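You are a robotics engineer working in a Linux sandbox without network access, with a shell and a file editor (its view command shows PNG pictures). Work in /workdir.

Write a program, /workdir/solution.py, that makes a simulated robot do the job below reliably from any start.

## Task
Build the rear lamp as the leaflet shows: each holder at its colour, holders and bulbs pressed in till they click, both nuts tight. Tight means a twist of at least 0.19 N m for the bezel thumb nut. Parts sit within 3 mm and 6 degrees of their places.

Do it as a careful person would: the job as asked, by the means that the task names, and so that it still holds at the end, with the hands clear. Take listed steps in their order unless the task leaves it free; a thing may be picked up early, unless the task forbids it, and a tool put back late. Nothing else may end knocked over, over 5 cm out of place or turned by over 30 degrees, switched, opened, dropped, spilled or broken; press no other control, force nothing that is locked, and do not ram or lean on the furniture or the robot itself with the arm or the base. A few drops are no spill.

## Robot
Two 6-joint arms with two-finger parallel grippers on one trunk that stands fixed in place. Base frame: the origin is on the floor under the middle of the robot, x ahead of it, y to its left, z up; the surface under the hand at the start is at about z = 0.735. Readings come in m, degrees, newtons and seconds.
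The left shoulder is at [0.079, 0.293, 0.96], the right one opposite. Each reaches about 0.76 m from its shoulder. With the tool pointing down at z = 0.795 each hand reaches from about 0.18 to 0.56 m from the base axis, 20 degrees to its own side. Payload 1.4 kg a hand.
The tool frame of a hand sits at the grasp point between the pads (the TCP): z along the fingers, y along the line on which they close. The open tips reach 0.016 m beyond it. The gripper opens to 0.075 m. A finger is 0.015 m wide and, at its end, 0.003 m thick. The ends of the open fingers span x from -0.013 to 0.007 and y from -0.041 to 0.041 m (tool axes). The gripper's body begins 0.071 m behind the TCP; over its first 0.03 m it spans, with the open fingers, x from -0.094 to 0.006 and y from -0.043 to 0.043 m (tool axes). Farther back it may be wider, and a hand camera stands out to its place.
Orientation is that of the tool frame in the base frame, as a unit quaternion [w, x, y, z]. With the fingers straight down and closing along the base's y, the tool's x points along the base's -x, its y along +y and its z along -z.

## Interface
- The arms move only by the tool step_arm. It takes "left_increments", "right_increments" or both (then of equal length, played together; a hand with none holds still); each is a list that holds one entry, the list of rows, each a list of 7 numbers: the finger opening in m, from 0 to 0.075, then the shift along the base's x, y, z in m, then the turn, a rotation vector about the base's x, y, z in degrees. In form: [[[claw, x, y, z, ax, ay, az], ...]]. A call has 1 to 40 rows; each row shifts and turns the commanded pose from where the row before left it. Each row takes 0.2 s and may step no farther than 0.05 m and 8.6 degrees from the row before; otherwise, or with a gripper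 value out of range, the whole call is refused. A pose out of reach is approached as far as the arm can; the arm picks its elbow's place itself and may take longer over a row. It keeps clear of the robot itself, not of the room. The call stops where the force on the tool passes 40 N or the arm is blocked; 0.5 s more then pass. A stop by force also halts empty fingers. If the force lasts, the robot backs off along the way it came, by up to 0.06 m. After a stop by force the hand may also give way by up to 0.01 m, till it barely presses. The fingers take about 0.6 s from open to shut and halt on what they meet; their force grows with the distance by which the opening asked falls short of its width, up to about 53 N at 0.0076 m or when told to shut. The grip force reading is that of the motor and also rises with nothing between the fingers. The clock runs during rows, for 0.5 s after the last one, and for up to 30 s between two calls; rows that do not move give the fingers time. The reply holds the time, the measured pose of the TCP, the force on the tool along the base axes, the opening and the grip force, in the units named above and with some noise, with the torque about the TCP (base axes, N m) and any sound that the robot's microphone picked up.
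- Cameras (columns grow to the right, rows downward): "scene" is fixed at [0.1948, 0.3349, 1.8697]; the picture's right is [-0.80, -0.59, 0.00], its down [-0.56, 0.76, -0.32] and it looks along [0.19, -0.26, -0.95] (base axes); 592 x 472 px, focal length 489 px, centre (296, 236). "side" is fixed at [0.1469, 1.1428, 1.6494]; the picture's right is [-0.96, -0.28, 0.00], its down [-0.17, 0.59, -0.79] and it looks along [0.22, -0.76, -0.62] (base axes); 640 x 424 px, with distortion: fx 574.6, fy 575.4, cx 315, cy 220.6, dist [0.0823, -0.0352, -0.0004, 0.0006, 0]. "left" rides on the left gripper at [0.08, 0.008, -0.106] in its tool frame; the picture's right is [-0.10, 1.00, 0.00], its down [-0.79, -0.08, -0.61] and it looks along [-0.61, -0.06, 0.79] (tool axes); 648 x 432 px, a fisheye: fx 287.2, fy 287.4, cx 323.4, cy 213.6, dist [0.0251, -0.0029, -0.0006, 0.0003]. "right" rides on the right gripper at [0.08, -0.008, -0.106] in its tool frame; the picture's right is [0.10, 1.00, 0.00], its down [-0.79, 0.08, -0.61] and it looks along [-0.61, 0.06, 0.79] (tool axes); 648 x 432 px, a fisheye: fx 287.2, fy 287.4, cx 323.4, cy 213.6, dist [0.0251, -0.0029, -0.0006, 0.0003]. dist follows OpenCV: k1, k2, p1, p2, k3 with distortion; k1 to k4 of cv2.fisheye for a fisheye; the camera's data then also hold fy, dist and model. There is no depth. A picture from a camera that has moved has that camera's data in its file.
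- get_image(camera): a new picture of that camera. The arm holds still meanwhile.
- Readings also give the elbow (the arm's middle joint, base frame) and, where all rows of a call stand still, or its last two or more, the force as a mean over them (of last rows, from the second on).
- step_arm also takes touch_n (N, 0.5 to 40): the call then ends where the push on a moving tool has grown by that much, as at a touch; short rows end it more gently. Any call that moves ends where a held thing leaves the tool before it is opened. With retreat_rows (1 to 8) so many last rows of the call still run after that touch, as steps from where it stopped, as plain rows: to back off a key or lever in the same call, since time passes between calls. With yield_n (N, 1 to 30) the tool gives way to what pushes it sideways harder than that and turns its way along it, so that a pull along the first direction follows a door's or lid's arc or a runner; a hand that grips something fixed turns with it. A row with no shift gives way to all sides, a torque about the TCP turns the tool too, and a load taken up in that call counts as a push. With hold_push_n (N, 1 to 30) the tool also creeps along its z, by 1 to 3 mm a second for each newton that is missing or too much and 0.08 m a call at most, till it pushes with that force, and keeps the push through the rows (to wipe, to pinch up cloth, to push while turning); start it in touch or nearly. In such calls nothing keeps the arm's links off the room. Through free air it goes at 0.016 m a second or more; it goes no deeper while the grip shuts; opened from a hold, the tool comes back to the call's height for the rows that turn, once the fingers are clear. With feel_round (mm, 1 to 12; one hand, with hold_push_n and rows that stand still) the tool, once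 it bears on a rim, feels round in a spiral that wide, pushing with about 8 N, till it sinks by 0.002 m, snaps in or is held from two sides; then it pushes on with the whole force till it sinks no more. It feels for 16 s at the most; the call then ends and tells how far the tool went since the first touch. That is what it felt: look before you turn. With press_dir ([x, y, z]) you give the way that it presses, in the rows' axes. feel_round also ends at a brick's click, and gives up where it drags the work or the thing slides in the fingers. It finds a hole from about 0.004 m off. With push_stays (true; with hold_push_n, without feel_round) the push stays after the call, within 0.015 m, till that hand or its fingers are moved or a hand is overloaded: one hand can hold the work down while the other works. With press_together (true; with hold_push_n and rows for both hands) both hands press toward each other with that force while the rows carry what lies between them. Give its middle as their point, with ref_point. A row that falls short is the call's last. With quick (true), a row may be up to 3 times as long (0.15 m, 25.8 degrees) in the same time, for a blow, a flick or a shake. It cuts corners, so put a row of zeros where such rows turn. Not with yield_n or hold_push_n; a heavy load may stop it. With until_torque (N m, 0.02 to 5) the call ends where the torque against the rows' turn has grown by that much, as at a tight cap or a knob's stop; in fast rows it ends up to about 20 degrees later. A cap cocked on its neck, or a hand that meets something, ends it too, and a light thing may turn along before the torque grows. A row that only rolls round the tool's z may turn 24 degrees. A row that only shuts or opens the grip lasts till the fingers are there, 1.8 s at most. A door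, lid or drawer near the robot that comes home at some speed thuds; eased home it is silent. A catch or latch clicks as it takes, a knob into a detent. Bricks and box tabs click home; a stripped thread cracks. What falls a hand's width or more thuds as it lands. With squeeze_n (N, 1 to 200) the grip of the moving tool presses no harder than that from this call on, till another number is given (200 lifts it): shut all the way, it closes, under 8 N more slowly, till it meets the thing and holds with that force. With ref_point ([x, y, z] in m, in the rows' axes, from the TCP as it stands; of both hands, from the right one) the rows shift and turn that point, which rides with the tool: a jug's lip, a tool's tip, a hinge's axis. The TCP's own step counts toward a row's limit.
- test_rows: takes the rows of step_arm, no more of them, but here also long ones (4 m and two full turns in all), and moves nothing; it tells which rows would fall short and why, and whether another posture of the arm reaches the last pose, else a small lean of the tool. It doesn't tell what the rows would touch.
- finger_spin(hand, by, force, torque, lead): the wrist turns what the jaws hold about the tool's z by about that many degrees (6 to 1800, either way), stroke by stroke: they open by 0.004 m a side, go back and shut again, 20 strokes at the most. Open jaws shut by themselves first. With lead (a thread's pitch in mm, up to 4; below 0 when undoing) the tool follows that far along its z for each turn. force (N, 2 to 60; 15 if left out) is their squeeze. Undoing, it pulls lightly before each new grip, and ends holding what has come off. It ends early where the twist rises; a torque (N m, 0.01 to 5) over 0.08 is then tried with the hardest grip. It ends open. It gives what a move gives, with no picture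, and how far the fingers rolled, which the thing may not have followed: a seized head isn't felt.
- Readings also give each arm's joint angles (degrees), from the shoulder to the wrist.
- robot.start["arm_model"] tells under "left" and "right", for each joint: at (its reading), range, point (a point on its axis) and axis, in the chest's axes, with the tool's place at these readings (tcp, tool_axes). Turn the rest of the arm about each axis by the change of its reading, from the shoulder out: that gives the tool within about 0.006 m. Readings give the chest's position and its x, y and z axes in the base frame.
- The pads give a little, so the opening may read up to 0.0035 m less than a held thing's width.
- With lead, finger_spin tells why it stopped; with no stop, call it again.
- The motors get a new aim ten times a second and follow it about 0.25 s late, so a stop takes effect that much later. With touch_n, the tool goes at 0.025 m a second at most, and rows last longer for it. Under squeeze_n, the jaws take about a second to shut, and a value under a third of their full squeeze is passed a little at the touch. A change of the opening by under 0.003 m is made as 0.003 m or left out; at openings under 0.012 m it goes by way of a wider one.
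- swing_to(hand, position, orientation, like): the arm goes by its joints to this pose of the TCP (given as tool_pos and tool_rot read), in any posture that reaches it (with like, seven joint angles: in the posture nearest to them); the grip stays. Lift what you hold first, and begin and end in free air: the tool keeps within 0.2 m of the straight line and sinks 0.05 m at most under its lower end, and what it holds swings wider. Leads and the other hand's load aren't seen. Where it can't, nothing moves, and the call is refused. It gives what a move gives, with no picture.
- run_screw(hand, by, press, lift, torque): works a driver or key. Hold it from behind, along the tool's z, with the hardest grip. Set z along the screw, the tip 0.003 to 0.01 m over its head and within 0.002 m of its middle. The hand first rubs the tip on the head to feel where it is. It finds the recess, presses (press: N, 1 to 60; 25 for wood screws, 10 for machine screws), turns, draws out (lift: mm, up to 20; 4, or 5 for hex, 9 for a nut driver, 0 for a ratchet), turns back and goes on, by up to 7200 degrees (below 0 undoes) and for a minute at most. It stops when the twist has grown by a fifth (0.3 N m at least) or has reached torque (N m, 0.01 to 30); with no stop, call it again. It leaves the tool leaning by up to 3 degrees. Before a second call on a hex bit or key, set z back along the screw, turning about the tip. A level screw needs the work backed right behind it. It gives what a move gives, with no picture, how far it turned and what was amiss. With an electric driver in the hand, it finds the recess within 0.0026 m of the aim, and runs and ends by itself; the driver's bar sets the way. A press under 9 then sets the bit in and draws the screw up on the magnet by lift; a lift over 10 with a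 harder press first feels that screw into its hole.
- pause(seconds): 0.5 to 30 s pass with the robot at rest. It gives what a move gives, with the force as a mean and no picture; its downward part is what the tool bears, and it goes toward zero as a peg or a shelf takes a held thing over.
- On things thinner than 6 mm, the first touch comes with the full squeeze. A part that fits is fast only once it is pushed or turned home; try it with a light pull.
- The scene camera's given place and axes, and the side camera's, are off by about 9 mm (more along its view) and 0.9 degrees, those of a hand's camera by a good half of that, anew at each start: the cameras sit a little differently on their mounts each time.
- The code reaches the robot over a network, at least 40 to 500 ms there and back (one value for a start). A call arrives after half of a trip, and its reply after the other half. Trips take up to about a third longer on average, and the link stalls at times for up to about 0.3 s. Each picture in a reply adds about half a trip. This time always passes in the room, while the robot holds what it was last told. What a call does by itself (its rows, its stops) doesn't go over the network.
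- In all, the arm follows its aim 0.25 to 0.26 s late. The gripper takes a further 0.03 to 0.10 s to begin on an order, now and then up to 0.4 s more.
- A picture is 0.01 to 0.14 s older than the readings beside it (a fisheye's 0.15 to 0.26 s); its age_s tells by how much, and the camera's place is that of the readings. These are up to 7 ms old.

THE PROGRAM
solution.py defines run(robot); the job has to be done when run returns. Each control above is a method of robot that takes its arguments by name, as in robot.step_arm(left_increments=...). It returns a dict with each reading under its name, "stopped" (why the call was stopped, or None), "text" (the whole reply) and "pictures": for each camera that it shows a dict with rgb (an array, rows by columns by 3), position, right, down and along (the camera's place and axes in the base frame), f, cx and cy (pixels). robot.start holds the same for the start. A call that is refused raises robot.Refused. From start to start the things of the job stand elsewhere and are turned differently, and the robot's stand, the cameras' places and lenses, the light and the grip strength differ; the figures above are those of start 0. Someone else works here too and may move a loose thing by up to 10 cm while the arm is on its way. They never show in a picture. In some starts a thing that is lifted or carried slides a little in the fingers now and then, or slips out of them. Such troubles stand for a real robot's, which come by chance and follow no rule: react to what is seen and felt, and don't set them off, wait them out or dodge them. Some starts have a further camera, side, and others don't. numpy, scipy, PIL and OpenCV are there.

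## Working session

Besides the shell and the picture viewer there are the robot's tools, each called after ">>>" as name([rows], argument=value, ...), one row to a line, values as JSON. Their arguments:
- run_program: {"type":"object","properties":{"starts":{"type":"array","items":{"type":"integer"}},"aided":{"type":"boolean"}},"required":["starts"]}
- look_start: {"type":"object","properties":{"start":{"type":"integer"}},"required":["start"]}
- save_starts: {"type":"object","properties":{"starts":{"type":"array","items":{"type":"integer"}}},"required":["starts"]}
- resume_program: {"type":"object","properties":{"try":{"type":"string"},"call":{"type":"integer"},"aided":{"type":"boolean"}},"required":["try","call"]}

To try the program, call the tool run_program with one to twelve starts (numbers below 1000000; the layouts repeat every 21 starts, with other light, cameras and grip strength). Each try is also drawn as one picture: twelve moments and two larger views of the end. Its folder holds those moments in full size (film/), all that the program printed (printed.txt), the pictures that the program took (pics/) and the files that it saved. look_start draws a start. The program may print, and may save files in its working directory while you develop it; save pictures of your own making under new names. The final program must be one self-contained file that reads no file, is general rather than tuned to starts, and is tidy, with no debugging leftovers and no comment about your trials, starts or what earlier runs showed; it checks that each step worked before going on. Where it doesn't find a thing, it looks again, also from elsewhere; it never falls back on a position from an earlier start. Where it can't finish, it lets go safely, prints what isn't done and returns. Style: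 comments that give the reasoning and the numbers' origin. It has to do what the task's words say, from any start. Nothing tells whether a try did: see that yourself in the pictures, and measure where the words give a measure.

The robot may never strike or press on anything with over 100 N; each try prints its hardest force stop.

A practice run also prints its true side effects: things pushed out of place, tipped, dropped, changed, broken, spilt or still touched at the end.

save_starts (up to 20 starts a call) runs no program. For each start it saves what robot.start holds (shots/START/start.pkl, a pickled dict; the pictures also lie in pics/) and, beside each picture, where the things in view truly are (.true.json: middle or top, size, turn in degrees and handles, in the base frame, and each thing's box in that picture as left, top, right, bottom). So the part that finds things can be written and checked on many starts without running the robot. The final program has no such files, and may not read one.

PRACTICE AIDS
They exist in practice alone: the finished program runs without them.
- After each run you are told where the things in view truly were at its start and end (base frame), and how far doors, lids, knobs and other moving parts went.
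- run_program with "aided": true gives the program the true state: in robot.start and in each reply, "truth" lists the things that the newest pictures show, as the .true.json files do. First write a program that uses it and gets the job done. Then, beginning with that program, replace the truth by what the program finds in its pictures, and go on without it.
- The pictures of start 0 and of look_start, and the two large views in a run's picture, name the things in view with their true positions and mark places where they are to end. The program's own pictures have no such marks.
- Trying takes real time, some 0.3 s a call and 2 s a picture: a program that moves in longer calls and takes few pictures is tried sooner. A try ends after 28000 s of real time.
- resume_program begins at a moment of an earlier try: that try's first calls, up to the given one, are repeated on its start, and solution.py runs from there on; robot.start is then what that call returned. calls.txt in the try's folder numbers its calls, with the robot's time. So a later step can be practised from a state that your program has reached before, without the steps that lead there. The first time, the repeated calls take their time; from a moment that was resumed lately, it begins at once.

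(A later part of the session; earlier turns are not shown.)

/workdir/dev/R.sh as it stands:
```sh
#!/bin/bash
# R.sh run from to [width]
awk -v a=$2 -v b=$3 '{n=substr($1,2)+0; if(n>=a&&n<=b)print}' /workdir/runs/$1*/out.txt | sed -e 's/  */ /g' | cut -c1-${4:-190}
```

```bash
cd /workdir && cat src/p5b_parts.py
```

```text
# Tints against the table's: middle, direction of the long axis (degrees), long and short spread.
PAINTS = {"table": ((-0.01, 0), 0, 0.04, 0.04), "wood": ((0.375, -0.18), -60, 0.07, 0.028),
          "grey": ((0.18, 0.08), -63, 0.08, 0.04), "orange": ((0.71, -0.75), -75, 0.28, 0.09),
          "red": ((1.2, 0.02), 0, 0.27, 0.13), "blue": ((-0.18, 0.62), 0, 0.12, 0.13),
          "brass": ((0.32, -0.5), -72, 0.18, 0.055), "amber": ((0.62, -0.14), -45, 0.16, 0.1)}
PAINT_OF = {"white": "grey", "clear": "grey", ("lens", "amber"): "orange"}


def paint_of(sort):
    return list(PAINTS).index(PAINT_OF.get(sort) or PAINT_OF.get(sort[1], sort[1]))


def paint_maps(view):
    """For each paint, the chance that a block of 2 by 2 pixels shows it (0 to 255)."""
    if "paints" not in view.cache:
        tints = cv2.resize(cv2.GaussianBlur(view.tints(), (0, 0), 0.5), None, fx=0.5, fy=0.5, interpolation=cv2.INTER_AREA)
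        odds = []
        for middle, way, *sd in PAINTS.values():
            d = (tints - np.float32(middle)) @ np.float32(turn(2, way * DEG)[:2, :2] / sd)
            odds.append(1 / np.square(np.square(1 + (d[..., 0] ** 2 + d[..., 1] ** 2) / 6)) / np.float32(np.sqrt(np.prod(sd))))
        view.cache["paints"] = (255 * np.array(odds) / (sum(odds) + 0.01)).astype(np.uint8)
    return view.cache["paints"]


def painted(view, paint, uv):
    """The chance that these pixels show this paint."""
    return sample(paint_maps(view)[paint], uv / 2 - 0.25) / np.float32(255)


def blank_out(view, bodies):
    """Takes the grey furniture out of a view's grey paint, so that grey parts stand out, and the
    leaflet, which has pictures of all the parts, out of the view altogether. What is bright on the
    dark housing stays, as it may be a part that lies there."""
    rows, cols = view.rgb.shape[:2]
    bright = cv2.dilate(np.uint8(view.colours()[..., 2] > 0), np.ones((5, 5)))[::2, ::2] > 0
    rays = view.ray(grid(np.arange(0, rows, 2) + 0.5, np.arange(0, cols, 2) + 0.5)[:, ::-1])
    for body in bodies:
        if body.shape.grey:
            met = np.any([box.met_by(body.pose.into(view.camera.p), rays @ body.pose.R)
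                          for box in body.shape.solids if isinstance(box, Box)], 0).reshape(bright.shape)
            if body.shape is LEAFLET:
                view.open_pixels()[np.kron(met, np.ones((2, 2), bool))] = 0
            else:
                paint_maps(view)[list(PAINTS).index("grey"), met & ~(bright & (body.shape is HOUSING))] = 0


def room_distance(points, bodies, reach=15 * MM):
    """Distance of points to the table, or to the nearest body that is within reach of them."""
    x, y, z = (np.ascontiguousarray(points[..., i]) for i in range(3))
    gap, low, high = z - TABLE, np.array([x.min(), y.min(), z.min()]) if x.size else 0, [x.max(), y.max(), z.max()] if x.size else 0
    for body in bodies:
        middle, radius = body.middle, body.shape.radius
        if np.linalg.norm(middle - np.clip(middle, low, high)) < radius + np.max(reach):
            near = (x - middle[0]) ** 2 + (y - middle[1]) ** 2 + (z - middle[2]) ** 2 < (radius + reach) ** 2
            gap[near] = np.minimum(gap[near], body.distance(points[near]))
    return gap


class Votes:
    """Cells of space over the table, each with the share of views that show each paint there."""
    CELL = 4 * MM

    def __init__(self, views, xs, ys, top):
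        axes = np.arange(*xs, self.CELL), np.arange(*ys, self.CELL), TABLE + np.arange(6 * MM, top, 1.5 * self.CELL)
        self.size, self.cells = tuple(map(len, axes)), grid(*axes)
        votes, self.weight = np.zeros((len(PAINTS), len(self.cells)), np.float32), np.zeros(len(self.cells), np.float32)
        for view in views:
            reach = np.linalg.norm(self.cells - view.camera.p, axis=1)
            near = np.nonzero(reach < 0.34)[0]
            uv = view.project(self.cells[near])
            shown = sample(view.open_pixels(), uv, cv2.INTER_NEAREST) > 0
            near, (col, row) = near[shown], np.round(uv[shown]).astype(int).T // 2
            votes[:, near] += paint_maps(view)[:, row, col] / 255 * (0.2 / reach[near]) ** 2
            self.weight[near] += (0.2 / reach[near]) ** 2
        self.share = votes / (self.weight + 0.3)

    def peaks(self, sort, bodies, count):
        """Places where a part of this sort may be, likeliest first."""
        kind, share = KINDS[sort[0]], self.share[paint_of(sort)].reshape(self.size)
        blur = kind.width / 4 / self.CELL
        share = ndimage.gaussian_filter(share, (blur, blur, 0)) - ndimage.gaussian_filter(share, (2.5 * blur, 2.5 * blur, 0))
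        some = share > 0.02
        height = room_distance(self.cells[some.ravel()], bodies)
        share[some] *= np.exp(-0.5 * ((height - min(kind.width, kind.length) / 2) / (7 * MM)) ** 2)
        tops = np.nonzero(((share == ndimage.maximum_filter(share, (5, 5, 9))) & (share > 0.03)).ravel())[0]
        places = self.cells[tops[np.argsort(-share.ravel()[tops])]]
        return list(places[unclaimed(places, bodies)][:count])


def within(points, xs, ys):
    return (points[..., 0] > xs[0]) & (points[..., 0] < xs[1]) & (points[..., 1] > ys[0]) & (points[..., 1] < ys[1])


def unclaimed(points, bodies):
    """Which of the points are not where a known part already is."""
    free = np.ones(len(points), bool)
    for part in [body for body in bodies if isinstance(body, Part)]:
        free &= np.linalg.norm((points - part.middle)[:, :2], axis=1) > part.kind.width / 2 + 4 * MM
    return free


def views_of(views, point, radius, count=7):
    """The nearest views that show a ball round the point."""
    ball = point + radius * np.r_[np.eye(3), -np.eye(3)[:2]]
    ranked = sorted((np.linalg.norm(view.camera.p - point) / (view.sees(ball).mean() ** 2 + 1e-3), i) for i, view in enumerate(views))
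    return [views[i] for reach, i in ranked[:count] if reach < FARTHEST]


def unrest(kind, poses, bodies):
    """By how much a part at these poses sinks into things, or lacks support to some side."""
    skin = poses.out(kind.skin)
    gap = room_distance(skin, bodies)
    out = turn(2, np.arange(8) * np.pi / 4)[..., 0] @ np.swapaxes(skin - poses.out(kind.middle[None]), -1, -2)
    return np.maximum(-gap.min(-1), np.where(out > -3 * MM, gap[..., None, :], 1).min(-1).max(-1))


def likely_poses(views, sort, centre, bodies, count=3):
    """Tries a part in every direction and at every shift within reach against the pictures'
    edges and paints. A small shift only slides its outline, so each view is scored once."""
    kind, frames = KINDS[sort[0]], directions(14 * DEG)
    shifts = grid(span(15 * MM, 1.5 * MM), span(15 * MM, 1.5 * MM), span(10 * MM, 2 * MM))
    score = np.zeros((len(frames), len(shifts)), np.float32)
    for view in views:
        toward = unit(view.camera.p - centre) @ frames
        R = frames @ turn(2, np.arctan2(toward[:, 1], toward[:, 0]))
        outline = kind.outlines[np.round(np.arccos(np.clip(toward[:, 2], -1, 1)) / np.pi * 36).astype(int)]
        pose = Pose(centre - R @ kind.middle, R)
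        uv, normal = view.across(pose.out(outline[..., :3]).reshape(-1, 3), (outline[..., 3:] @ np.swapaxes(R, 1, 2)).reshape(-1, 3))
        way = np.round(np.arctan2(normal[:, 1], normal[:, 0]) * 8 / np.pi).astype(int).reshape(len(R), -1) % 8
        slide = np.round(view.project(centre + shifts) - view.project(centre)).astype(int)
        uv, core, low, size = uv.reshape(len(R), -1, 2), view.project(pose.out(kind.core)), slide.min(0), np.ptp(slide, axis=0) + 1
        (left, top), (right, bottom) = np.int_([uv.min((0, 1)) + low - 5, uv.max((0, 1)) + low + size + 5])
        box = np.dstack(np.meshgrid(range(left, right), range(top, bottom)))
        maps = np.r_[edge_maps(sample(view.rgb, box)), np.uint8([255 * painted(view, paint_of(sort), box)])]
        maps[:, sample(view.open_pixels(), box) == 0] = 60          # what is hidden counts as a middling match
        windows = np.lib.stride_tricks.sliding_window_view(maps, size[::-1], (1, 2))
        for layers, pixels, weight in ((way.T, uv, 0.7), ([8] * len(kind.core), core, 0.3)):
            total = np.zeros((len(R), *size[::-1]), np.uint16)
            for layer, col, row in zip(layers, *(np.round(pixels).astype(int) + low - [left, top]).T):
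                total += windows[layer, row, col]
            score += total[:, slide[:, 1] - low[1], slide[:, 0] - low[0]] * np.float32(weight / 255 / pixels.shape[1] / len(views))
    best = np.argpartition(-score, 6, axis=1)[:, :6].ravel()
    which = np.repeat(np.arange(len(frames)), 6)
    poses = Pose(centre + shifts[best] - frames[which] @ kind.middle, frames[which])
    score = score[which, best] - 0.015 * np.maximum(unrest(kind, poses, bodies) / MM - 2.5, 0)
    score += usualness(poses.axis)
    found = []
    for k in np.argsort(-score):
        if score[k] < max(0.2, score.max() - 0.06) or len(found) == count:
            break
        if all(angle_between(poses[k].axis, pose.axis) > 40 * DEG for pose in found):
            found.append(poses[k])
    return found


def paint_share(views, part, others):
    """How much of what shows of the part has its paint; of a clear bulb, 0.4 is all that can be asked."""
    points, shares = part.pose.out(part.kind.core), []
    for view in views:
        shown = view.sees(points)
        for body in others:
            shown &= ~body.hides(points, view.camera.p)
        shares += list(painted(view, paint_of(part.sort), view.project(points[shown])))
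    return min(sum(shares) / max(len(shares), 1) / (0.4 if part.sort == ("bulb", "clear") else 1), 1)


FIXED = VIEW_SD / 100
# The least rating at which a part is believed: about midway between those of real parts and of
# their look-alikes, such as the housing's coloured rings.
PRESENT = {"holder": 0.6, "cup": 0.52, "bulb": 0.48, "lens": 0.53, "nut": 0.45}


def rating(views, part, others):
    """How well the pictures bear out the part at its pose, by its paint and by those of its edges
    that do not run along a known body's (0 to 1)."""
    def its_own(view, uv, normal):
        own = np.ones(len(uv), bool)
        for body in others:
            if body not in view.cache:
                local, tangents, _ = body.visible_edges(view, others)
                view.cache[body] = view.across(body.pose.out(local), tangents @ body.pose.R.T)
            gap, across = uv[:, None] - view.cache[body][0], view.cache[body][1]
            own &= ~((np.abs(np.sum(gap * across, -1)) < 1.5) & (np.linalg.norm(gap, axis=-1) < 6) & (np.abs(normal @ across.T) > 0.9)).any(1)
        return own

    return agreement(views, part, others, its_own)[0] ** 0.7 * paint_share(views, part, others) ** 0.3


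def usualness(axis):
    """Parts mostly stand, often lie, and are hardly ever upside down."""
    return 0.02 * axis[..., 2] + 0.02 * (axis[..., 2] > 0.9)


def refine(views, part, others, resting=False):
    """Fits a part to the views, which stay as they were, and rates the result. One that rests
    squarely on something keeps its height and tilt, and is the likelier for it."""
    tools = [view.tool for view in views]
    part.expect(*(([3 * MM, 3 * MM, 0.2 * MM], [0.2 * DEG, 0.2 * DEG, 8 * DEG]) if resting else ([3 * MM] * 3, [6 * DEG] * 3)))
    fit(views, [part], others, (3, 2), view_sd=VIEW_SD / 2)
    merit = rating(views, part, others) + usualness(part.pose.axis) + 0.06 * resting
    for view, tool in zip(views, tools):
        view.put(tool)
    return merit - 0.04 * max(abs(unrest(part.kind, part.pose, others)) / MM - 1.2, 0)


def at_rest(kind, pose, bodies):
    """The pose set square on what is under it, standing or lying, if it is near such a rest."""
    tilt = min((0, kind.lies, np.pi), key=lambda tilt: abs(np.arccos(np.clip(pose.axis[2], -1, 1)) - tilt))
    R, pivot = turn(2, np.arctan2(*pose.axis[1::-1])) @ turn(1, tilt), EZ * kind.grips[0]
    heights = span(6 * MM, 0.4 * MM)[:, None] * EZ
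    poses = Pose(pose.out(pivot) - R @ pivot + heights, np.tile(R, (len(heights), 1, 1)))
    wobble = np.abs(unrest(kind, poses, bodies))
    return poses[wobble.argmin()] if wobble.min() < 1 * MM and angle_between(R[:, 2], pose.axis) < 25 * DEG else None


def candidates(views, sort, pose, others):
    """The part fitted freely from this pose and, where it can, set square: (merit, part) for each."""
    free = Part(sort, pose)
    found = [(refine(views, free, others), free)]
    square = at_rest(free.kind, pose, others) or at_rest(free.kind, free.pose, others)
    if square:
        part = Part(sort, square)
        found.append((refine(views, part, others, True), part))
    for merit, part in found: part.merit = merit   #D
    return found


def rack_places(kind, bodies):
    """The poses in which parts of this kind stand in the rack's holes."""
    y, z = {"holder": (RAILS[0][0], 9.8), "bulb": (RAILS[1][0], 7.5)}.get(kind.name, (None, None))
    return [body.pose @ flat(x * MM, y * MM, z * MM) for body in bodies if body.shape is RACK and z for x in RACK_HOLES]


def standing_bulbs(views, bodies, xs, ys, count=5):
    """Poses in which a bulb may stand on the rack or the board. A clear one takes on the colour of
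    the wood there, so it is its round outline that is looked for."""
    radius, poses = 12.15 * MM, []
    for body in [body for body in bodies if body.shape in (RACK, BOARD)]:
        cells = grid(span(0.15, 2 * MM), span(0.088, 2 * MM), [0])
        tops = np.max([top * MM * (body.shape.distance(cells + EZ * (top - 1) * MM) < 0) for top in (BOARD_TOP, *(top for _, top in RAILS))], 0)
        feet = body.pose.out(cells + EZ * (tops[:, None] - 1.7 * MM))
        centres, total, weight = feet + EZ * KINDS["bulb"].grips[0], np.zeros(len(cells)), np.full(len(cells), 1.0)
        wanted = within(feet, xs, ys) & unclaimed(feet, bodies)
        for view in views:
            near = np.nonzero(wanted & (np.linalg.norm(centres - view.camera.p, axis=1) < 0.26))[0]
            near = near[view.sees(centres[near], radius)]
            toward = unit(view.camera.p - centres[near])
            across = unit(np.cross(toward, EX + EY / 3))
            angles = np.arange(16)[:, None, None] * np.pi / 8
            rim = view.project(centres[near] + radius * (np.cos(angles) * across + np.sin(angles) * np.cross(toward, across)))
            total[near] += np.sqrt(view.edge_support(rim, rim - view.project(centres[near]))).mean(0)
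            weight[near] += 1
        score = (total / weight).reshape(151, -1)
        score = np.where(score == ndimage.maximum_filter(score, 9), score, 0).ravel()
        poses += [(score[k], Pose(feet[k])) for k in np.argsort(-score)[:count] if score[k] > 0]
    standing_bulbs.log = [(round(float(s), 2), (p.p * 1000).round()) for s, p in sorted(poses, key=lambda p: -p[0])]   #D
    return [pose for _, pose in sorted(poses, key=lambda p: -p[0])[:count]]


def leads(views, votes, sort, count, bodies, xs, ys, hints):
    """Where a part of this sort is worth looking for: its middle, and its pose if that can be guessed."""
    kind, hints = KINDS[sort[0]], [hint for hint in hints if hint.sort == sort]
    poses = rack_places(kind, bodies) + [hint.pose for hint in hints]
    poses += standing_bulbs(views, bodies, xs, ys) if sort == ("bulb", "clear") else []
    places = votes.peaks(sort, bodies, 2 * count + 2 + int(4 * np.ptp(ys))) + [hint.middle for hint in hints if not unclaimed(hint.middle[None], bodies)[0]]
    found = [(pose.out(kind.middle), pose) for pose in poses] + [(centre, None) for centre in places]
    return [(centre, pose) for centre, pose in found if within(centre, xs, ys)]


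def find_parts(views, wanted, bodies, xs, ys, hints=(), missed=None):
    """The wanted parts (sort: number) that show within the bounds, beside the known bodies.
    Big things come first, as they hide small ones; kinds that look alike compete for a place.
    Less proof is asked of a sort that has been missed everywhere else."""
    for view in views:
        blank_out(view, bodies)
    piled = any(body.place and within(body.middle, xs, ys) for body in bodies)
    votes, found = Votes(views, xs, ys, (96 if piled else 56) * MM), []
    for kinds in (("lens", "cup"), ("holder",), ("nut",), ("bulb",)):
        rated, known = [], bodies + found
        for sort in [sort for sort in wanted if sort[0] in kinds and wanted[sort] > 0]:
            for centre, given in leads(views, votes, sort, wanted[sort], known, xs, ys, hints):
                near, others = views_of(views, centre, KINDS[sort[0]].width / 2), [b for b in known if b.distance(centre) < 0.06]
                for pose in [] if len(near) < 2 else [given] if given else likely_poses(near, sort, centre, others):
                    rated += candidates(near, sort, pose, others)
        find_parts.log = getattr(find_parts, "log", [])[-300:] + [p for _, p in rated]   #D
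        for merit, part in sorted(rated, key=lambda r: -r[0]):
            crowded = any(part.crowds(other) for other in bodies + found if isinstance(other, Part))
            believed = merit > PRESENT[part.kind.name] - 0.12 * (part.sort == missed)
            if believed and not crowded and sum(p.sort == part.sort for p in found) < wanted[part.sort]:
                found.append(part)
    return found


def bare_table(views, xs, ys):
    """A map of the places at which some view shows the table's bare top."""
    cells, bare = grid(xs, ys, [TABLE]), False
    for view in views:
        uv = view.project(cells)
        bare |= (painted(view, 0, uv) * sample(view.open_pixels(), uv) > 0.8) & (np.linalg.norm(cells - view.camera.p, axis=1) < 0.7)
    return np.float32(bare.reshape(len(xs), len(ys)))


def find_table_ends(views):
    """How far to the right and to the left the table has been seen. A wall stands at its right
    end, and a bench beyond its left one."""
    ys = span(0.95, 4 * MM)
    ys = ys[bare_table(views, np.arange(0.25, 0.7, 0.01), ys).mean(0) > 0.25]
    return np.array([ys.min(), ys.max()])


def find_leaflet(views, bezel):
    """The leaflet's easel stands behind the bezel, and covers a piece of the table as wide as itself."""
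    cell, found = 4 * MM, []
    xs, ys = bezel.pose.p[0] + np.arange(-0.05, 0.36, cell), bezel.pose.p[1] + span(0.5, cell)
    bare, cells = bare_table(views, xs, ys), grid(span(0.16, cell), span(0.26, cell), [0]).reshape(81, -1, 3)
    for yaw in -np.pi / 2 + span(16 * DEG, 1 * DEG):
        along, behind = np.abs(cells @ turn(2, yaw)[:, 0]), cells @ turn(2, yaw)[:, 1]
        covered = (along < 0.21) & (behind > 0) & (behind < 0.08)
        around = (along < 0.225) & (behind > -0.012) & (behind < 0.08) & ~covered
        score = cv2.filter2D(bare, -1, np.float32(around / around.sum() - 4 * covered / covered.sum()), borderType=cv2.BORDER_CONSTANT)
        score[:20] = score[-25:] = -4
        i, j = np.unravel_index(score.argmax(), score.shape)
        found.append((score[i, j], flat(xs[i], ys[j], TABLE, yaw)))
    return Body(LEAFLET, max(found, key=lambda f: f[0])[1])
```

```bash
cd /workdir && cat src/p4_parts.py; dev/R.sh 034_start213 930 1290 | grep -v "lowered\|hover\|push" | head -80
```

```text
# ----------------------------------------------------------------------------------------------
# The lamp's parts and the furniture of the job. All sizes were measured from hand-camera
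# pictures; each frame has its origin on the underside, in the middle.
# ----------------------------------------------------------------------------------------------

SOCKETS = {"orange": -102, "red": -34, "blue": 34, "white": 102}      # along the housing
STUDS = (-162, 162)
DECK, POST_TOP, STUD_TOP = 20, 49, 77
BOARD_TOP = 9
RAILS = ((-52, 20), (0, 23))                                          # across the rack, and top
RACK_HOLES = (-114, -38, 38, 114)

HOUSING = Shape(
    [Box((-180, 180), (-48, 48), (0, DECK - 0.5))]
    + [Rod(r, (DECK - 1, top), x) for x in STUDS for r, top in ((9, POST_TOP), (3, STUD_TOP))],
    [Bevel(a, b, DECK, 1) for a, b in sides(corners((-180, 180), (-48, 48)))]
    + [Circle(r, DECK, x) for x in SOCKETS.values() for r in (16.9, 9.5)]
    + [line for x in SOCKETS.values() for line in outline(corners((x - 26, x + 26), (-45, -33)), DECK)]
    + [Wall((r, low), (r, top), x) for x in STUDS for r, low, top in ((9, DECK, POST_TOP), (2.9, POST_TOP, STUD_TOP))]
    + [Circle(9, DECK, x) for x in STUDS],
    holes=[Rod(9, (8, 30), x) for x in SOCKETS.values()], grey=True)

# With the bezel in the hand, little but the lenses' tops shows of the lamp.
LAMP = Shape(HOUSING.solids, HOUSING.edges + [Circle(24.45, 77.3, x) for x in SOCKETS.values()])

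BOARD = Shape([Box((-149, 149), (-87.5, 87.5), (0, BOARD_TOP))],
              outline(corners((-149, 149), (-87.5, 87.5)), BOARD_TOP, 6))

RACK = Shape(
    [Box((-149.5, 149.5), (-79.5, 79.5), (0, BOARD_TOP))]
    + [Box((-140, 140), (y - 13.75, y + 13.75), (0, top)) for y, top in RAILS]
    + [Rod(2, (0, 17), x, 46) for x in (-38, 38)],
    outline(corners((-149.5, 149.5), (-79.5, 79.5)), BOARD_TOP, 6)
    + [line for y, top in RAILS for line in outline(corners((-140, 140), (y - 13.75, y + 13.75)), top, 8)]
    + [Circle(8.9, top, x, y) for x in RACK_HOLES for y, top in RAILS],
    holes=[Rod(8.9, (BOARD_TOP, 40), x, y) for x in RACK_HOLES for y, _ in RAILS])

BEZEL = Shape(
    [Box((-132, 132), (-33, 33), (0, 5)), Box((-176, 176), (-14, 14), (0, 5))],
    outline(corners((-132, 132), (-33, 33)), 5, 5)
    + [Line([side * a, b, 5], [side * c, d, 5]) for side in (-1, 1)
       for a, b, c, d in ((134, -14, 176, -14), (176, -14, 176, 14), (176, 14, 134, 14))]
    + [Circle(26.4, 5, x) for x in SOCKETS.values()] + [Circle(3.75, 5, x) for x in STUDS],
    holes=[Rod(26.4, (-9, 14), x) for x in SOCKETS.values()] + [Rod(3.75, (-9, 14), x) for x in STUDS], grey=True)

BEZEL_LIES = 24                                                       # on its rest, over the table
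REST = Shape([Box((-111, 111), (-32, 32), (0, 6))] + [Box((x - 6, x + 6), (-32, 32), (0, BEZEL_LIES)) for x in (-68, 68)],
             outline(corners((-111, 111), (-32, 32)), 6))

LEANING = turn(0, -29 * DEG)                                          # the leaflet, an A3 sheet on an easel
LEAFLET = Shape([Box((-215, 215), (-2, 6), (0, 300), LEANING), Box((-215, 215), (0, 185), (0, 3))],
                [Line([x, 0, 0], LEANING @ [x, 0, 297]) for x in (-215, 215)], grey=True)

HOLDER = Shape(
    [Turned([(0, 0), (7.85, 0), (7.85, 10.2), (11.35, 10.2), (11.35, 30), (8.6, 30), (8.6, 15), (0, 15)])],
    [Circle(7.55, 0.3), Wall((7.85, 0), (7.85, 10.2)), Circle(11.35, 10.2), Wall((11.35, 10.2), (11.35, 30)),
     Circle(11.35, 30), Circle(8.6, 30)])

GLOBE = [(12.15 * np.cos(a), 34.8 + 12.15 * np.sin(a)) for a in np.linspace(-22, 90, 9) * DEG]
BULB = Shape(
    [Turned([(0, 1.7), (7.45, 1.7), (7.45, 18), *GLOBE])],
    [Circle(7.45, 1.7), Wall((7.45, 1.7), (7.45, 18)), Circle(7.45, 18), Wall((7.4, 20), GLOBE[0]), Ball(12.15, 34.8, GLOBE[0][1])])

CUP = Shape(
    [Turned([(12, 0), (25.2, 0), (25.2, 26), (22.9, 26), (19, 13), (12, 6)])],
    [Circle(25.2, 0.3), Wall((25.2, 0), (25.2, 26)), Circle(25.2, 25.7), Circle(22.9, 26), Circle(12, 6)])

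LENS = Shape(
    [Turned([(0, 0), (28.9, 0), (28.9, 8.6), (25.7, 8.6), (25, 37.3), (0, 37.3)])],
    [Circle(28.9, 0), Circle(28.9, 8.6), Wall((28.9, 0), (28.9, 8.6)), Wall((25.7, 8.6), (25.05, 36.2)), Circle(24.45, 37.2)])

NUT = Shape(
    [Turned([(2.8, 0), (7, 0), (7, 6), (12, 6), (12, 17), (2.8, 17)])],
    [Circle(7, 0), Wall((7, 0), (7, 6)), Circle(12, 6), Wall((12, 6), (12, 17)), Circle(12, 17), Circle(2.8, 17)])


def directions(step):
    """Frames whose z axes cover the sphere, about `step` apart."""
    tilts = np.linspace(0, np.pi, int(round(np.pi / step)) + 1)
    pairs = np.concatenate([grid([t], np.linspace(0, 2 * np.pi, max(1, int(2 * np.pi * np.sin(t) / step)), endpoint=False))
                            for t in tilts])
    return turn(2, pairs[:, 1]) @ turn(1, pairs[:, 0])


class Kind:
    """A kind of round part. It is held by its axis at the first height in `grips` (the others
    serve only to move it to a better place), with the fingertips `bite` beyond that point.
    Going into the lamp it could first touch with its origin at height `entry`, and ends at `seat`;
    till it is pressed or screwed, it `stands` that much higher. `lies` is its axis's tilt on its side."""

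    def __init__(self, name, shape, grips, bite, squeeze, entry, seat, stands, lies):
        self.name, self.shape, self.squeeze, self.lies, self.grips = name, shape, squeeze, lies * DEG, np.array(grips) * MM
        self.bite, self.entry, self.seat, self.stands = bite * MM, entry * MM, seat * MM, stands * MM
        section = shape.solids[0].section
        self.width, self.length = self.width_at(self.grips[0]), np.ptp(section[:, 1])
        self.middle = EZ * (section[:, 1].min() + self.length / 2)
        rings = [ring for a, b in sides(list(section)) for ring in np.linspace(a, b, int(np.linalg.norm(b - a) / (7 * MM)) + 2)[:-1]]
        self.skin = np.concatenate([turn(2, np.arange(12) * np.pi / 6)[..., 0] * r + EZ * z for r, z in rings if r > 0])
        cells = grid(*[span(0.03, self.width / 7)] * 3) + self.middle
        heights = self.middle[2] + np.linspace(-0.42, 0.42, 20) * self.length
        width = np.interp(cells[:, 2], heights, [self.width_at(z) for z in heights], 0, 0)
        self.core = self.thinned(cells[np.hypot(cells[:, 0], cells[:, 1]) < 0.425 * width], 32)
        self.outlines = np.array([self.outline(tilt) for tilt in np.linspace(0, np.pi, 37)])

    def width_at(self, height):
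        return 2 * float(0.05 - self.shape.distance(np.array([0.05, 0, height])))

    @staticmethod
    def thinned(rows, n):
        return rows[np.linspace(0, len(rows) - 1, n).astype(int)]

    def outline(self, tilt):
        """The edges that show from this angle off the axis, at a usual distance."""
        eye = self.middle + 0.2 * turn(1, tilt)[:, 2]
        points, tangents, _ = self.shape.seen_from(eye)
        return self.thinned(np.c_[points, tangents][~Body(self.shape, Pose()).hides(points, eye)], 56)


# A holder needs the full squeeze for its press; glass and thin walls get about half of it.
KINDS = {kind.name: kind for kind in (
    Kind("holder", HOLDER, grips=(21, 27, 14), bite=6.5, squeeze=200, entry=DECK, seat=10, stands=3, lies=90),
    Kind("cup", CUP, grips=(17, 9), bite=7.5, squeeze=25, entry=40, seat=DECK, stands=0, lies=90),
    Kind("bulb", BULB, grips=(34.8, 11), bite=7.5, squeeze=30, entry=38.3, seat=24.5, stands=3, lies=81),
    Kind("lens", LENS, grips=(26, 4.3), bite=7.5, squeeze=25, entry=46, seat=40, stands=0, lies=97),
    Kind("nut", NUT, grips=(11.5,), bite=4.5, squeeze=30, entry=STUD_TOP, seat=54, stands=4.5, lies=90))}

STOCK = {("lens", "amber"): 1, ("lens", "red"): 2, ("lens", "clear"): 1, ("cup", "grey"): 4,
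         **{("holder", colour): 1 for colour in SOCKETS}, ("nut", "brass"): 2, ("bulb", "amber"): 1, ("bulb", "clear"): 3}


class Part(Body):
    def __init__(self, sort, pose):
        self.sort, self.kind = sort, KINDS[sort[0]]
        super().__init__(self.kind.shape, pose)
        self.skin = self.kind.skin

    def crowds(self, other):
        """Whether the two are too near each other to be both there. Only in the lamp do parts stack."""
        stacked = other.place and other.kind.seat < self.kind.seat
        return not stacked and np.linalg.norm((self.middle - other.middle)[:2]) < 0.4 * (self.kind.width + other.kind.width)

    def stands_in(self, seat):
        """Whether it is in this seat, with at most a press or some turns still to be given."""
        x, y, z = seat.into(self.pose.p) / MM
        height, tilt = {"holder": (11, 10), "bulb": (5, 10), "nut": (9, 10)}.get(self.kind.name, (2.5, 4))
        return np.hypot(x, y) < 2.5 and z < height and angle_between(self.pose.axis, EZ) < tilt * DEG

    def __str__(self):
        return " ".join(self.sort[::-1])


[938] sight q [ 44.87 21.58 109.91 51.84 0.68 63.01] 0.53 59 drift [-1.69 -1.39 -0.33 -0.18 0.14 -0.17] moved in tool [-1.1 -2.14 -0.27 0.11 -0.16 -0.28]
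[940] sight q [ 45.02 24.07 111.76 47.41 0.47 62.94] 0.59 61 drift [-1.5 -1.32 -0.31 -0.21 -0.05 -0.17] moved in tool [ 0.27 0.48 0.05 -0.2 0.02 -0.01]
[948] shut 24.50 of 24.00 28.20 [-0.22 0.76 -1.15 0.08 -0.16 0.18]
[951] >> step_arm heard: snap
[955] MOVED clear signal bulb [0.297, -0.105, 0.784] tilt 0 yaw 79.00
[969] plate 6 0.81 [297.19 -1.29 735. ] -90.36 [0.61 0.81 0.32 0.15 0.09 0.11]
[969] checkpoint 12 ('lens', 'amber') t=1779.0 real=2486 cpu=155 rss=361
[978] found amber lens [625.03 521.2 758.49] tilt 12.09 merit 0.68 [-0.07 0.04 -0.04]
[978] grip amber lens left cost 2.32 tilt 32.91 width 50.40 opening 61.40
[981] sight q [ 23.32 66.36 42.01 38.99 -13.2 -23.79] 0.77 119 drift [-0.03 -1.53 -0.77 -0.06 -0.02 -0. ] moved in tool [-0.56 2.82 -0.96 0.37 0.45 -0.52]
[983] sight q [ 23.75 68.51 41.61 37.63 -13.81 -23.8 ] 0.79 118 drift [ 0.08 -0.92 -1.39 -0.03 -0.01 -0. ] moved in tool [-0.3 0.11 -0.72 0.25 0.05 -0.16]
[989] shut 49.90 of 50.40 22.20 [ 1.36 0.55 -1.91 0.03 -0.11 -0.04]
[991] in hand 0.78 [-0.14 0.04 -0.2 -0.15 -0.34 0.15] TRUE d [ 3.8 -7.9 -2.3] tilt 14 mine 13.5
[991] purpose home
[994] in hand 0.79 [-0.27 0.04 -0.2 -0.21 -0.31 0.21] TRUE d [ 1.7 -1.9 0.1] tilt 0 mine 0.5
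[994] sight q [-24.71 19.8 121.31 42.76 -44.22 -99.23] 0.45 171 drift [-0.33 -0.04 0.56 -0.09 -0.03 -0.01] moved in tool [ 0.81 0.64 -0.08 0.08 -0.01 -0.11]
[996] in hand 0.80 [-0.2 0.06 -0.31 -0.2 -0.3 0.2 ] TRUE d [ 1. -2.1 0.5] tilt 0 mine 0.3
[996] sight q [-24.67 21.93 121.81 40.59 -44.21 -99.55] 0.46 173 drift [ 0.04 -0.25 0.53 -0.1 -0.02 0.04] moved in tool [ 0.16 -0.47 -0.53 0.17 -0.03 0.13]
[1004] sight q [ -24.28 19.94 118.16 47.63 -44.22 -100.91] 0.49 204 drift [-0.21 -0.36 -0.25 -0.11 -0.03 -0.04] moved in tool [-0.07 0.49 -1.43 -0.18 -0.07 -0.24]
[1004] SEAT ('lens', 'amber') -102 1 [ 0.6 -0.69 -0.26 -0.09 -0.39 -0.08] 0.80
[1005] MOVED amber lens [0.301, 0.099, 0.794] tilt 0 yaw 163.00
[1005] checkpoint 13 ('lens', 'red') t=1836.9 real=2566 cpu=157 rss=361
[1013] found red lens [560.96 610.29 761.23] tilt 0.20 merit 0.56 [ 0.41 1.16 -0.5 ]
[1013] grip red lens left cost 1.42 tilt 29.93 width 50.40 opening 61.40
[1016] sight q [29.21 63.19 46.46 40.44 14.81 24.74] 0.81 117 drift [ 0.77 -0.52 -0.9 -0.04 -0.04 -0. ] moved in tool [-0.54 1.62 -0.7 -0.12 -0.19 -0.06]
[1018] sight q [29.31 63.59 50.88 35.7 14.82 24.07] 0.78 117 drift [ 0.4 -0.36 -0.96 -0.02 -0.01 -0. ] moved in tool [-0.24 0.13 -0.13 0.03 -0.1 -0.14]
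[1024] shut 49.70 of 50.40 22.30 [-1.23 -0.63 -2.74 -0.17 0.34 -0.01]
[1026] in hand 0.68 [ 0.32 0.07 -0.75 -0.4 -0.04 0.23] TRUE d [ 6.7 -4.7 -0.3] tilt 1 mine 0.8
[1026] purpose home
[1029] SLID? 0.61 0.50 [-1.05 0.25 1.6 -0.49 0.07 0.28]
[1029] in hand 0.61 [ 0.39 -0.01 -0.63 -0.48 0.68 0.28] TRUE d [ 2.3 -1.3 0.3] tilt 0 mine 0.4
[1029] sight q [-47.44 11.01 130.59 6.1 -7.06 -11.69] 0.64 199 drift [ 0.57 0.54 0.58 0. -0.03 0.03] moved in tool [-0.52 -2.31 0.71 0.1 -0.01 -0.04]
[1031] in hand 0.50 [ 0.56 -0.05 -0.88 -0.46 0.87 0.27] TRUE d [ 2.9 -1.3 0.8] tilt 1 mine 0.3
[1031] sight q [-48.08 12.48 132.64 2.12 -6.86 -11.38] 0.64 188 drift [0.19 0.26 0.73 0. 0.01 0.01] moved in tool [-0.8 -0.15 0.21 0.05 -0.07 -0.06]
[1038] sight q [-48.02 9. 130.37 8.42 -6.95 -11.1 ] 0.70 188 drift [-0.09 0.02 0.36 0.02 0.03 -0.01] moved in tool [-0.48 0.64 -0.37 -0.04 -0.01 -0.13]
[1038] SEAT ('lens', 'red') -34 1 [-0.94 0.05 0.18 -0.48 0.3 -0.01] 0.68
[1039] MOVED red lens [0.298, 0.031, 0.794] tilt 0 yaw -49.00
[1039] checkpoint 14 ('lens', 'red') t=1892.4 real=2650 cpu=159 rss=361
[1277] found clear lens [563.31 443.64 761.67] tilt 0.97 merit 0.56 [-0.23 0.33 0.41]
[1277] found brass nut [ 685.1 -273.42 742.76] tilt 0.09 merit 0.93 [ 0.19 0.7 -0.35]
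[1277] found brass nut [ 589.65 -282.42 752.04] tilt 0.10 merit 0.80 [-95.25 -8.29 8.93]
[1277] TROUBLE no red lens is to be found
[1277] at find:1990 < put_in:2323 < work:2591
```

```bash
cd /workdir && cat dev/z7.py; ls runs/034_start213/stock/*.pkl | tr '\n' ' '; for s in 213 214 215 216 217 218 219 220; do echo "== $s"; grep -m1 -A22 "survey " runs/034_start$s/out.txt | grep found | sed -e 's/  */ /g' | awk '{printf "%s %s %s | ", $3,$4,$NF}'; echo; done
```

```text
import S,dbg,sys,glob,resource,time
from S import *
rss=lambda:resource.getrusage(0).ru_maxrss//1024
print(rss())
a=dbg.loads(sys.argv[1],vars(S));print(len(a[0]),rss());t=time.process_time()
F=find_parts(*a);print(len(F),rss(),time.process_time()-t)
for p in F: print(p,(p.middle*1000).round(1),round(p.merit,2),end='; ')
runs/034_start213/stock/1013.pkl runs/034_start213/stock/1277.pkl runs/034_start213/stock/1318.pkl runs/034_start213/stock/1558.pkl runs/034_start213/stock/1599.pkl runs/034_start213/stock/161.pkl runs/034_start213/stock/1843.pkl runs/034_start213/stock/227.pkl runs/034_start213/stock/255.pkl runs/034_start213/stock/293.pkl runs/034_start213/stock/333.pkl runs/034_start213/stock/362.pkl runs/034_start213/stock/390.pkl runs/034_start213/stock/428.pkl runs/034_start213/stock/487.pkl runs/034_start213/stock/539.pkl runs/034_start213/stock/578.pkl runs/034_start213/stock/630.pkl runs/034_start213/stock/688.pkl runs/034_start213/stock/736.pkl runs/034_start213/stock/765.pkl runs/034_start213/stock/840.pkl runs/034_start213/stock/882.pkl runs/034_start213/stock/910.pkl runs/034_start213/stock/978.pkl == 213
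grey cup 0.84 | amber lens 0.70 | grey cup 0.59 | grey cup 0.59 | clear lens 0.57 | grey cup 0.56 | red lens 0.54 | white holder 0.93 | blue holder 0.93 | red holder 0.83 | orange holder 0.79 | brass nut 0.86 | brass nut 0.77 | amber bulb 0.69 | clear bulb 0.67 | clear bulb 0.65 | clear bulb 0.58 | 
== 214
red lens 1.00 | grey cup 0.91 | grey cup 0.86 | grey cup 0.77 | clear lens 0.76 | grey cup 0.59 | red lens 0.54 | white holder 0.97 | blue holder 0.95 | orange holder 0.94 | red holder 0.87 | brass nut 0.86 | brass nut 0.81 | clear bulb 0.82 | clear bulb 0.78 | amber bulb 0.75 | clear bulb 0.75 | 
== 215
amber lens 0.92 | grey cup 0.91 | grey cup 0.90 | grey cup 0.89 | grey cup 0.86 | red lens 0.73 | clear lens 0.67 | red lens 0.53 | white holder 0.98 | blue holder 0.93 | red holder 0.91 | orange holder 0.85 | brass nut 0.97 | brass nut 0.88 | clear bulb 0.84 | clear bulb 0.81 | clear bulb 0.80 | amber bulb 0.76 | 
== 216
red lens 1.01 | grey cup 0.93 | red lens 0.93 | amber lens 0.91 | grey cup 0.91 | grey cup 0.87 | grey cup 0.86 | clear lens 0.86 | red holder 1.00 | white holder 0.96 | blue holder 0.91 | orange holder 0.63 | brass nut 0.67 | brass nut 0.67 | clear bulb 0.81 | clear bulb 0.76 | amber bulb 0.72 | clear bulb 0.68 | 
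== 217
red lens 0.96 | grey cup 0.94 | grey cup 0.93 | red lens 0.92 | amber lens 0.91 | grey cup 0.89 | clear lens 0.86 | grey cup 0.61 | white holder 0.93 | blue holder 0.91 | orange holder 0.85 | red holder 0.82 | brass nut 0.96 | brass nut 0.83 | clear bulb 0.82 | clear bulb 0.79 | amber bulb 0.72 | clear bulb 0.72 | 
== 218
red lens 0.92 | grey cup 0.89 | grey cup 0.87 | grey cup 0.85 | clear lens 0.85 | red lens 0.83 | amber lens 0.80 | grey cup 0.79 | red holder 1.03 | orange holder 0.99 | white holder 0.90 | blue holder 0.89 | brass nut 0.81 | brass nut 0.81 | clear bulb 0.88 | clear bulb 0.79 | clear bulb 0.76 | amber bulb 0.75 | 
== 219
red lens 0.97 | grey cup 0.95 | grey cup 0.94 | amber lens 0.93 | clear lens 0.92 | red lens 0.92 | grey cup 0.91 | grey cup 0.91 | red holder 1.02 | white holder 0.97 | orange holder 0.96 | blue holder 0.94 | brass nut 0.88 | brass nut 0.72 | clear bulb 0.76 | clear bulb 0.69 | amber bulb 0.67 | clear bulb 0.63 | 
== 220
red lens 0.98 | red lens 0.97 | grey cup 0.93 | grey cup 0.92 | clear lens 0.86 | grey cup 0.84 | amber lens 0.83 | grey cup 0.57 | white holder 1.01 | blue holder 1.01 | red holder 0.87 | orange holder 0.83 | brass nut 0.97 | brass nut 0.80 | clear bulb 0.81 | clear bulb 0.80 | amber bulb 0.77 | clear bulb 0.71 | 
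```

```bash
cd /workdir && cat src/p2_view.py | sed -n 1,150p
```

```text
# ----------------------------------------------------------------------------------------------
# Hand-camera pictures
# ----------------------------------------------------------------------------------------------

# Corners of a finger in the tool frame, y counted from its pad, measured from hand-camera
# pictures at several openings: tip inside, tip outside, knee, shoulder, heel of the tip, and a
# point far up the sloping back edge.
FINGER = np.array([[6.02, 0, 15.3], [6.66, 2.63, 15.5], [6.67, 7.49, -11.8], [6.65, 24.77, -53.2],
                   [-6.74, -0.26, 13.7], [-54.55, 2.43, -41.2]]) * MM
FINGER_EDGES = ((0, 1, 2), (1, 2, 8), (2, 3, 12), (0, 4, 3), (4, 5, 16))     # from, to, samples
# The camera's place on the tool as the robot reckons it (from its own readings).
RECKONED_MOUNT = {"left": Pose([0.07946, 0.00917, -0.10595], expm([-0.4970, -0.5474, 1.6011])),
                  "right": Pose([0.07939, -0.00734, -0.10680], expm([-0.5340, -0.4838, 1.4151]))}

GAMMA = 2.2
LIGHT = np.float32((np.arange(256) / 255) ** GAMMA)       # pixel values in units of light, in which blur does not shift an edge


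def sample(image, uv, how=cv2.INTER_LINEAR):
    """Image values at an array of pixel positions."""
    shape, n = uv.shape[:-1], uv[..., 0].size
    rows = -(-max(n, 1) // 1024)                  # cv2.remap takes only so many rows and columns
    where = np.zeros((rows * 1024, 2), np.float32)
    where[:n] = uv.reshape(-1, 2)
    values = cv2.remap(image, where.reshape(rows, 1024, 2), None, how, borderMode=cv2.BORDER_REPLICATE)
    return values.reshape(rows * 1024, -1)[:n].reshape(shape + image.shape[2:])


def brightest(rgb):
    return np.maximum(np.maximum(rgb[..., 0], rgb[..., 1]), rgb[..., 2])


def tint(rgb):
    """Colour without brightness: the logarithms of red and of blue against green."""
    log = np.log(rgb + 0.02)
    return np.stack([log[..., 0] - log[..., 1], log[..., 2] - log[..., 1]], -1)


def smooth(rgb):
    return cv2.GaussianBlur(rgb.astype(np.float32) / 255, (0, 0), 0.7)


def edge_maps(rgb):
    """For 8 edge directions, how clearly each pixel lies near such an edge (0 to 255)."""
    image = cv2.GaussianBlur(smooth(rgb), (0, 0), 0.8)
    scale = 8 * (0.15 + brightest(image)[..., None])
    gx, gy = cv2.Sobel(image, -1, 1, 0) / scale, cv2.Sobel(image, -1, 0, 1) / scale
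    xx, xy, yy = (cv2.GaussianBlur((a * b) @ np.ones(3, np.float32), (0, 0), 0.8) for a, b in ((gx, gx), (gx, gy), (gy, gy)))
    maps = []
    for angle in np.arange(8) * np.pi / 8:
        along = (xx - yy) * np.float32(np.cos(2 * angle)) + 2 * xy * np.float32(np.sin(2 * angle))
        clear = np.maximum(along, 0) ** 2 / ((xx + yy + 1e-9) * (xx + yy + 0.03 ** 2))
        maps.append(np.uint8(255 * cv2.GaussianBlur(clear, (0, 0), 0.7)))
    return np.stack(maps)


class View:
    """One fisheye picture with the poses of its camera and of the tool that carries it."""

    def __init__(self, picture, arm, mount, opening):
        self.arm, self.mount, self.opening = arm, mount, opening
        self.rgb = picture["rgb"]
        self.focal = np.array([picture["f"], picture.get("fy", picture["f"])])
        self.centre = np.array([picture["cx"], picture["cy"]])
        self.dist = np.array(picture["dist"], float)
        u, _, vt = np.linalg.svd(np.array([picture["right"], picture["down"], picture["along"]], float).T)
        self.q = arm.inverse(Pose(picture["position"], u @ vt) @ RECKONED_MOUNT[arm.hand].inv())
        self.cache = {}
        self.put(self.reckoned())

    def reckoned(self, change=0.0):
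        """The tool's pose by the arm's error model."""
        return self.arm.true_pose(self.q, self.arm.error + change)

    def put(self, tool):
        self.tool, self.camera = tool, tool @ self.mount

    def pixel(self, local):
        """Pixels of points given in the camera's own frame (OpenCV's fisheye model)."""
        r = np.hypot(local[..., 0], local[..., 1]) + 1e-12
        angle = np.arctan2(r, local[..., 2])
        bent = angle * (1 + angle ** 2 * np.polyval(self.dist[::-1], angle ** 2))
        return local[..., :2] * (bent / r)[..., None] * self.focal + self.centre

    def project(self, points):
        return self.pixel(self.camera.into(points))

    def ray(self, uv):
        d = (uv - self.centre) / self.focal
        angle = bent = np.linalg.norm(d, axis=-1) + 1e-12
        for _ in range(5):
            angle = bent / (1 + angle ** 2 * np.polyval(self.dist[::-1], angle ** 2))
        return np.concatenate([d * (np.sin(angle) / bent)[..., None], np.cos(angle)[..., None]], -1) @ self.camera.R.T

    def on_level(self, uv, z):
        d = self.ray(uv)
        return self.camera.p + d * ((z - self.camera.p[2]) / np.minimum(d[..., 2], -1e-3))[..., None]

    def in_picture(self, points, border=6):
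        uv = self.project(points)
        size = np.array(self.rgb.shape[1::-1])
        disc = np.linalg.norm(uv - self.centre, axis=-1) < 0.485 * size[0] - border      # the lens's round image
        return disc & np.all((uv > border) & (uv < size - 1 - border), -1)

    def behind_hand(self, points, margin=1.5 * MM):
        """Whether the sight line passes the gripper's front face or a finger's inner face."""
        eye = self.mount.p
        d = self.tool.into(points) - eye
        half = self.opening / 2
        with np.errstate(divide="ignore", invalid="ignore"):
            t = (FINGER[1, 0] - eye[0]) / d[..., 0]
            y, z = np.abs(eye[1] + t * d[..., 1]) - half, eye[2] + t * d[..., 2]
            thick = np.interp(-z, [-FINGER[1, 2], -FINGER[2, 2], -FINGER[3, 2], 0.062], [*FINGER[1:4, 1], 0.029])
            finger = (y > -margin) & (y < thick + margin) & (z < FINGER[1, 2] + margin)
            body = (z < -0.057 + margin) & (y + half < np.maximum(0.05, half + 0.032))
            hidden = (t > 0) & (t < 1) & (finger | body)
            t = (np.sign(d[..., 1]) * max(half - margin / 2, 0) - eye[1]) / d[..., 1]
            x, z = eye[0] + t * d[..., 0], eye[2] + t * d[..., 2]
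            back = np.interp(-z, [-FINGER[4, 2], 0.08], [FINGER[4, 0], -0.088])
            hidden |= (t > 0) & (t < 1) & (x < FINGER[1, 0]) & (x > back - margin) & (z < FINGER[1, 2] + margin)
        return hidden

    def sees(self, points, margin=1.5 * MM):
        return self.in_picture(points) & ~self.behind_hand(points, margin)

    def open_pixels(self):
        """Mask of the pixels that show the room, not the hand or the lens's rim."""
        if "open" not in self.cache:
            rows, cols = self.rgb.shape[:2]
            far = self.camera.p + 0.3 * self.ray(grid(np.arange(0, rows, 2) + 0.5, np.arange(0, cols, 2) + 0.5)[:, ::-1])
            self.cache["open"] = np.kron(self.sees(far).reshape(rows // 2, -1), np.ones((2, 2))).astype(np.uint8)
        return self.cache["open"]

    def colours(self):
        """Each pixel's tint and (logarithm of) brightness against the table's, which takes out
        the camera's colour cast and exposure."""
        tints, light = self.tints(), np.log(brightest(smooth(self.rgb)) + 0.02)
        table = (np.linalg.norm(tints, axis=-1) < 0.06) & (self.open_pixels() > 0)
        return np.dstack([tints, light - np.median(light[table] if table.sum() > 500 else light)])

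    def tints(self):
        return tint(smooth(self.rgb)) - np.float32(self.arm.table_tint)

    def across(self, points, tangents):
        """Pixels of edge points, and the unit normals of those edges in the picture."""
        uv = self.project(points)
        t = unit(self.project(points + 1e-4 * unit(tangents)) - uv)
        return uv, np.stack([t[:, 1], -t[:, 0]], -1)

    def find_edges(self, uv, normal, reach):
```

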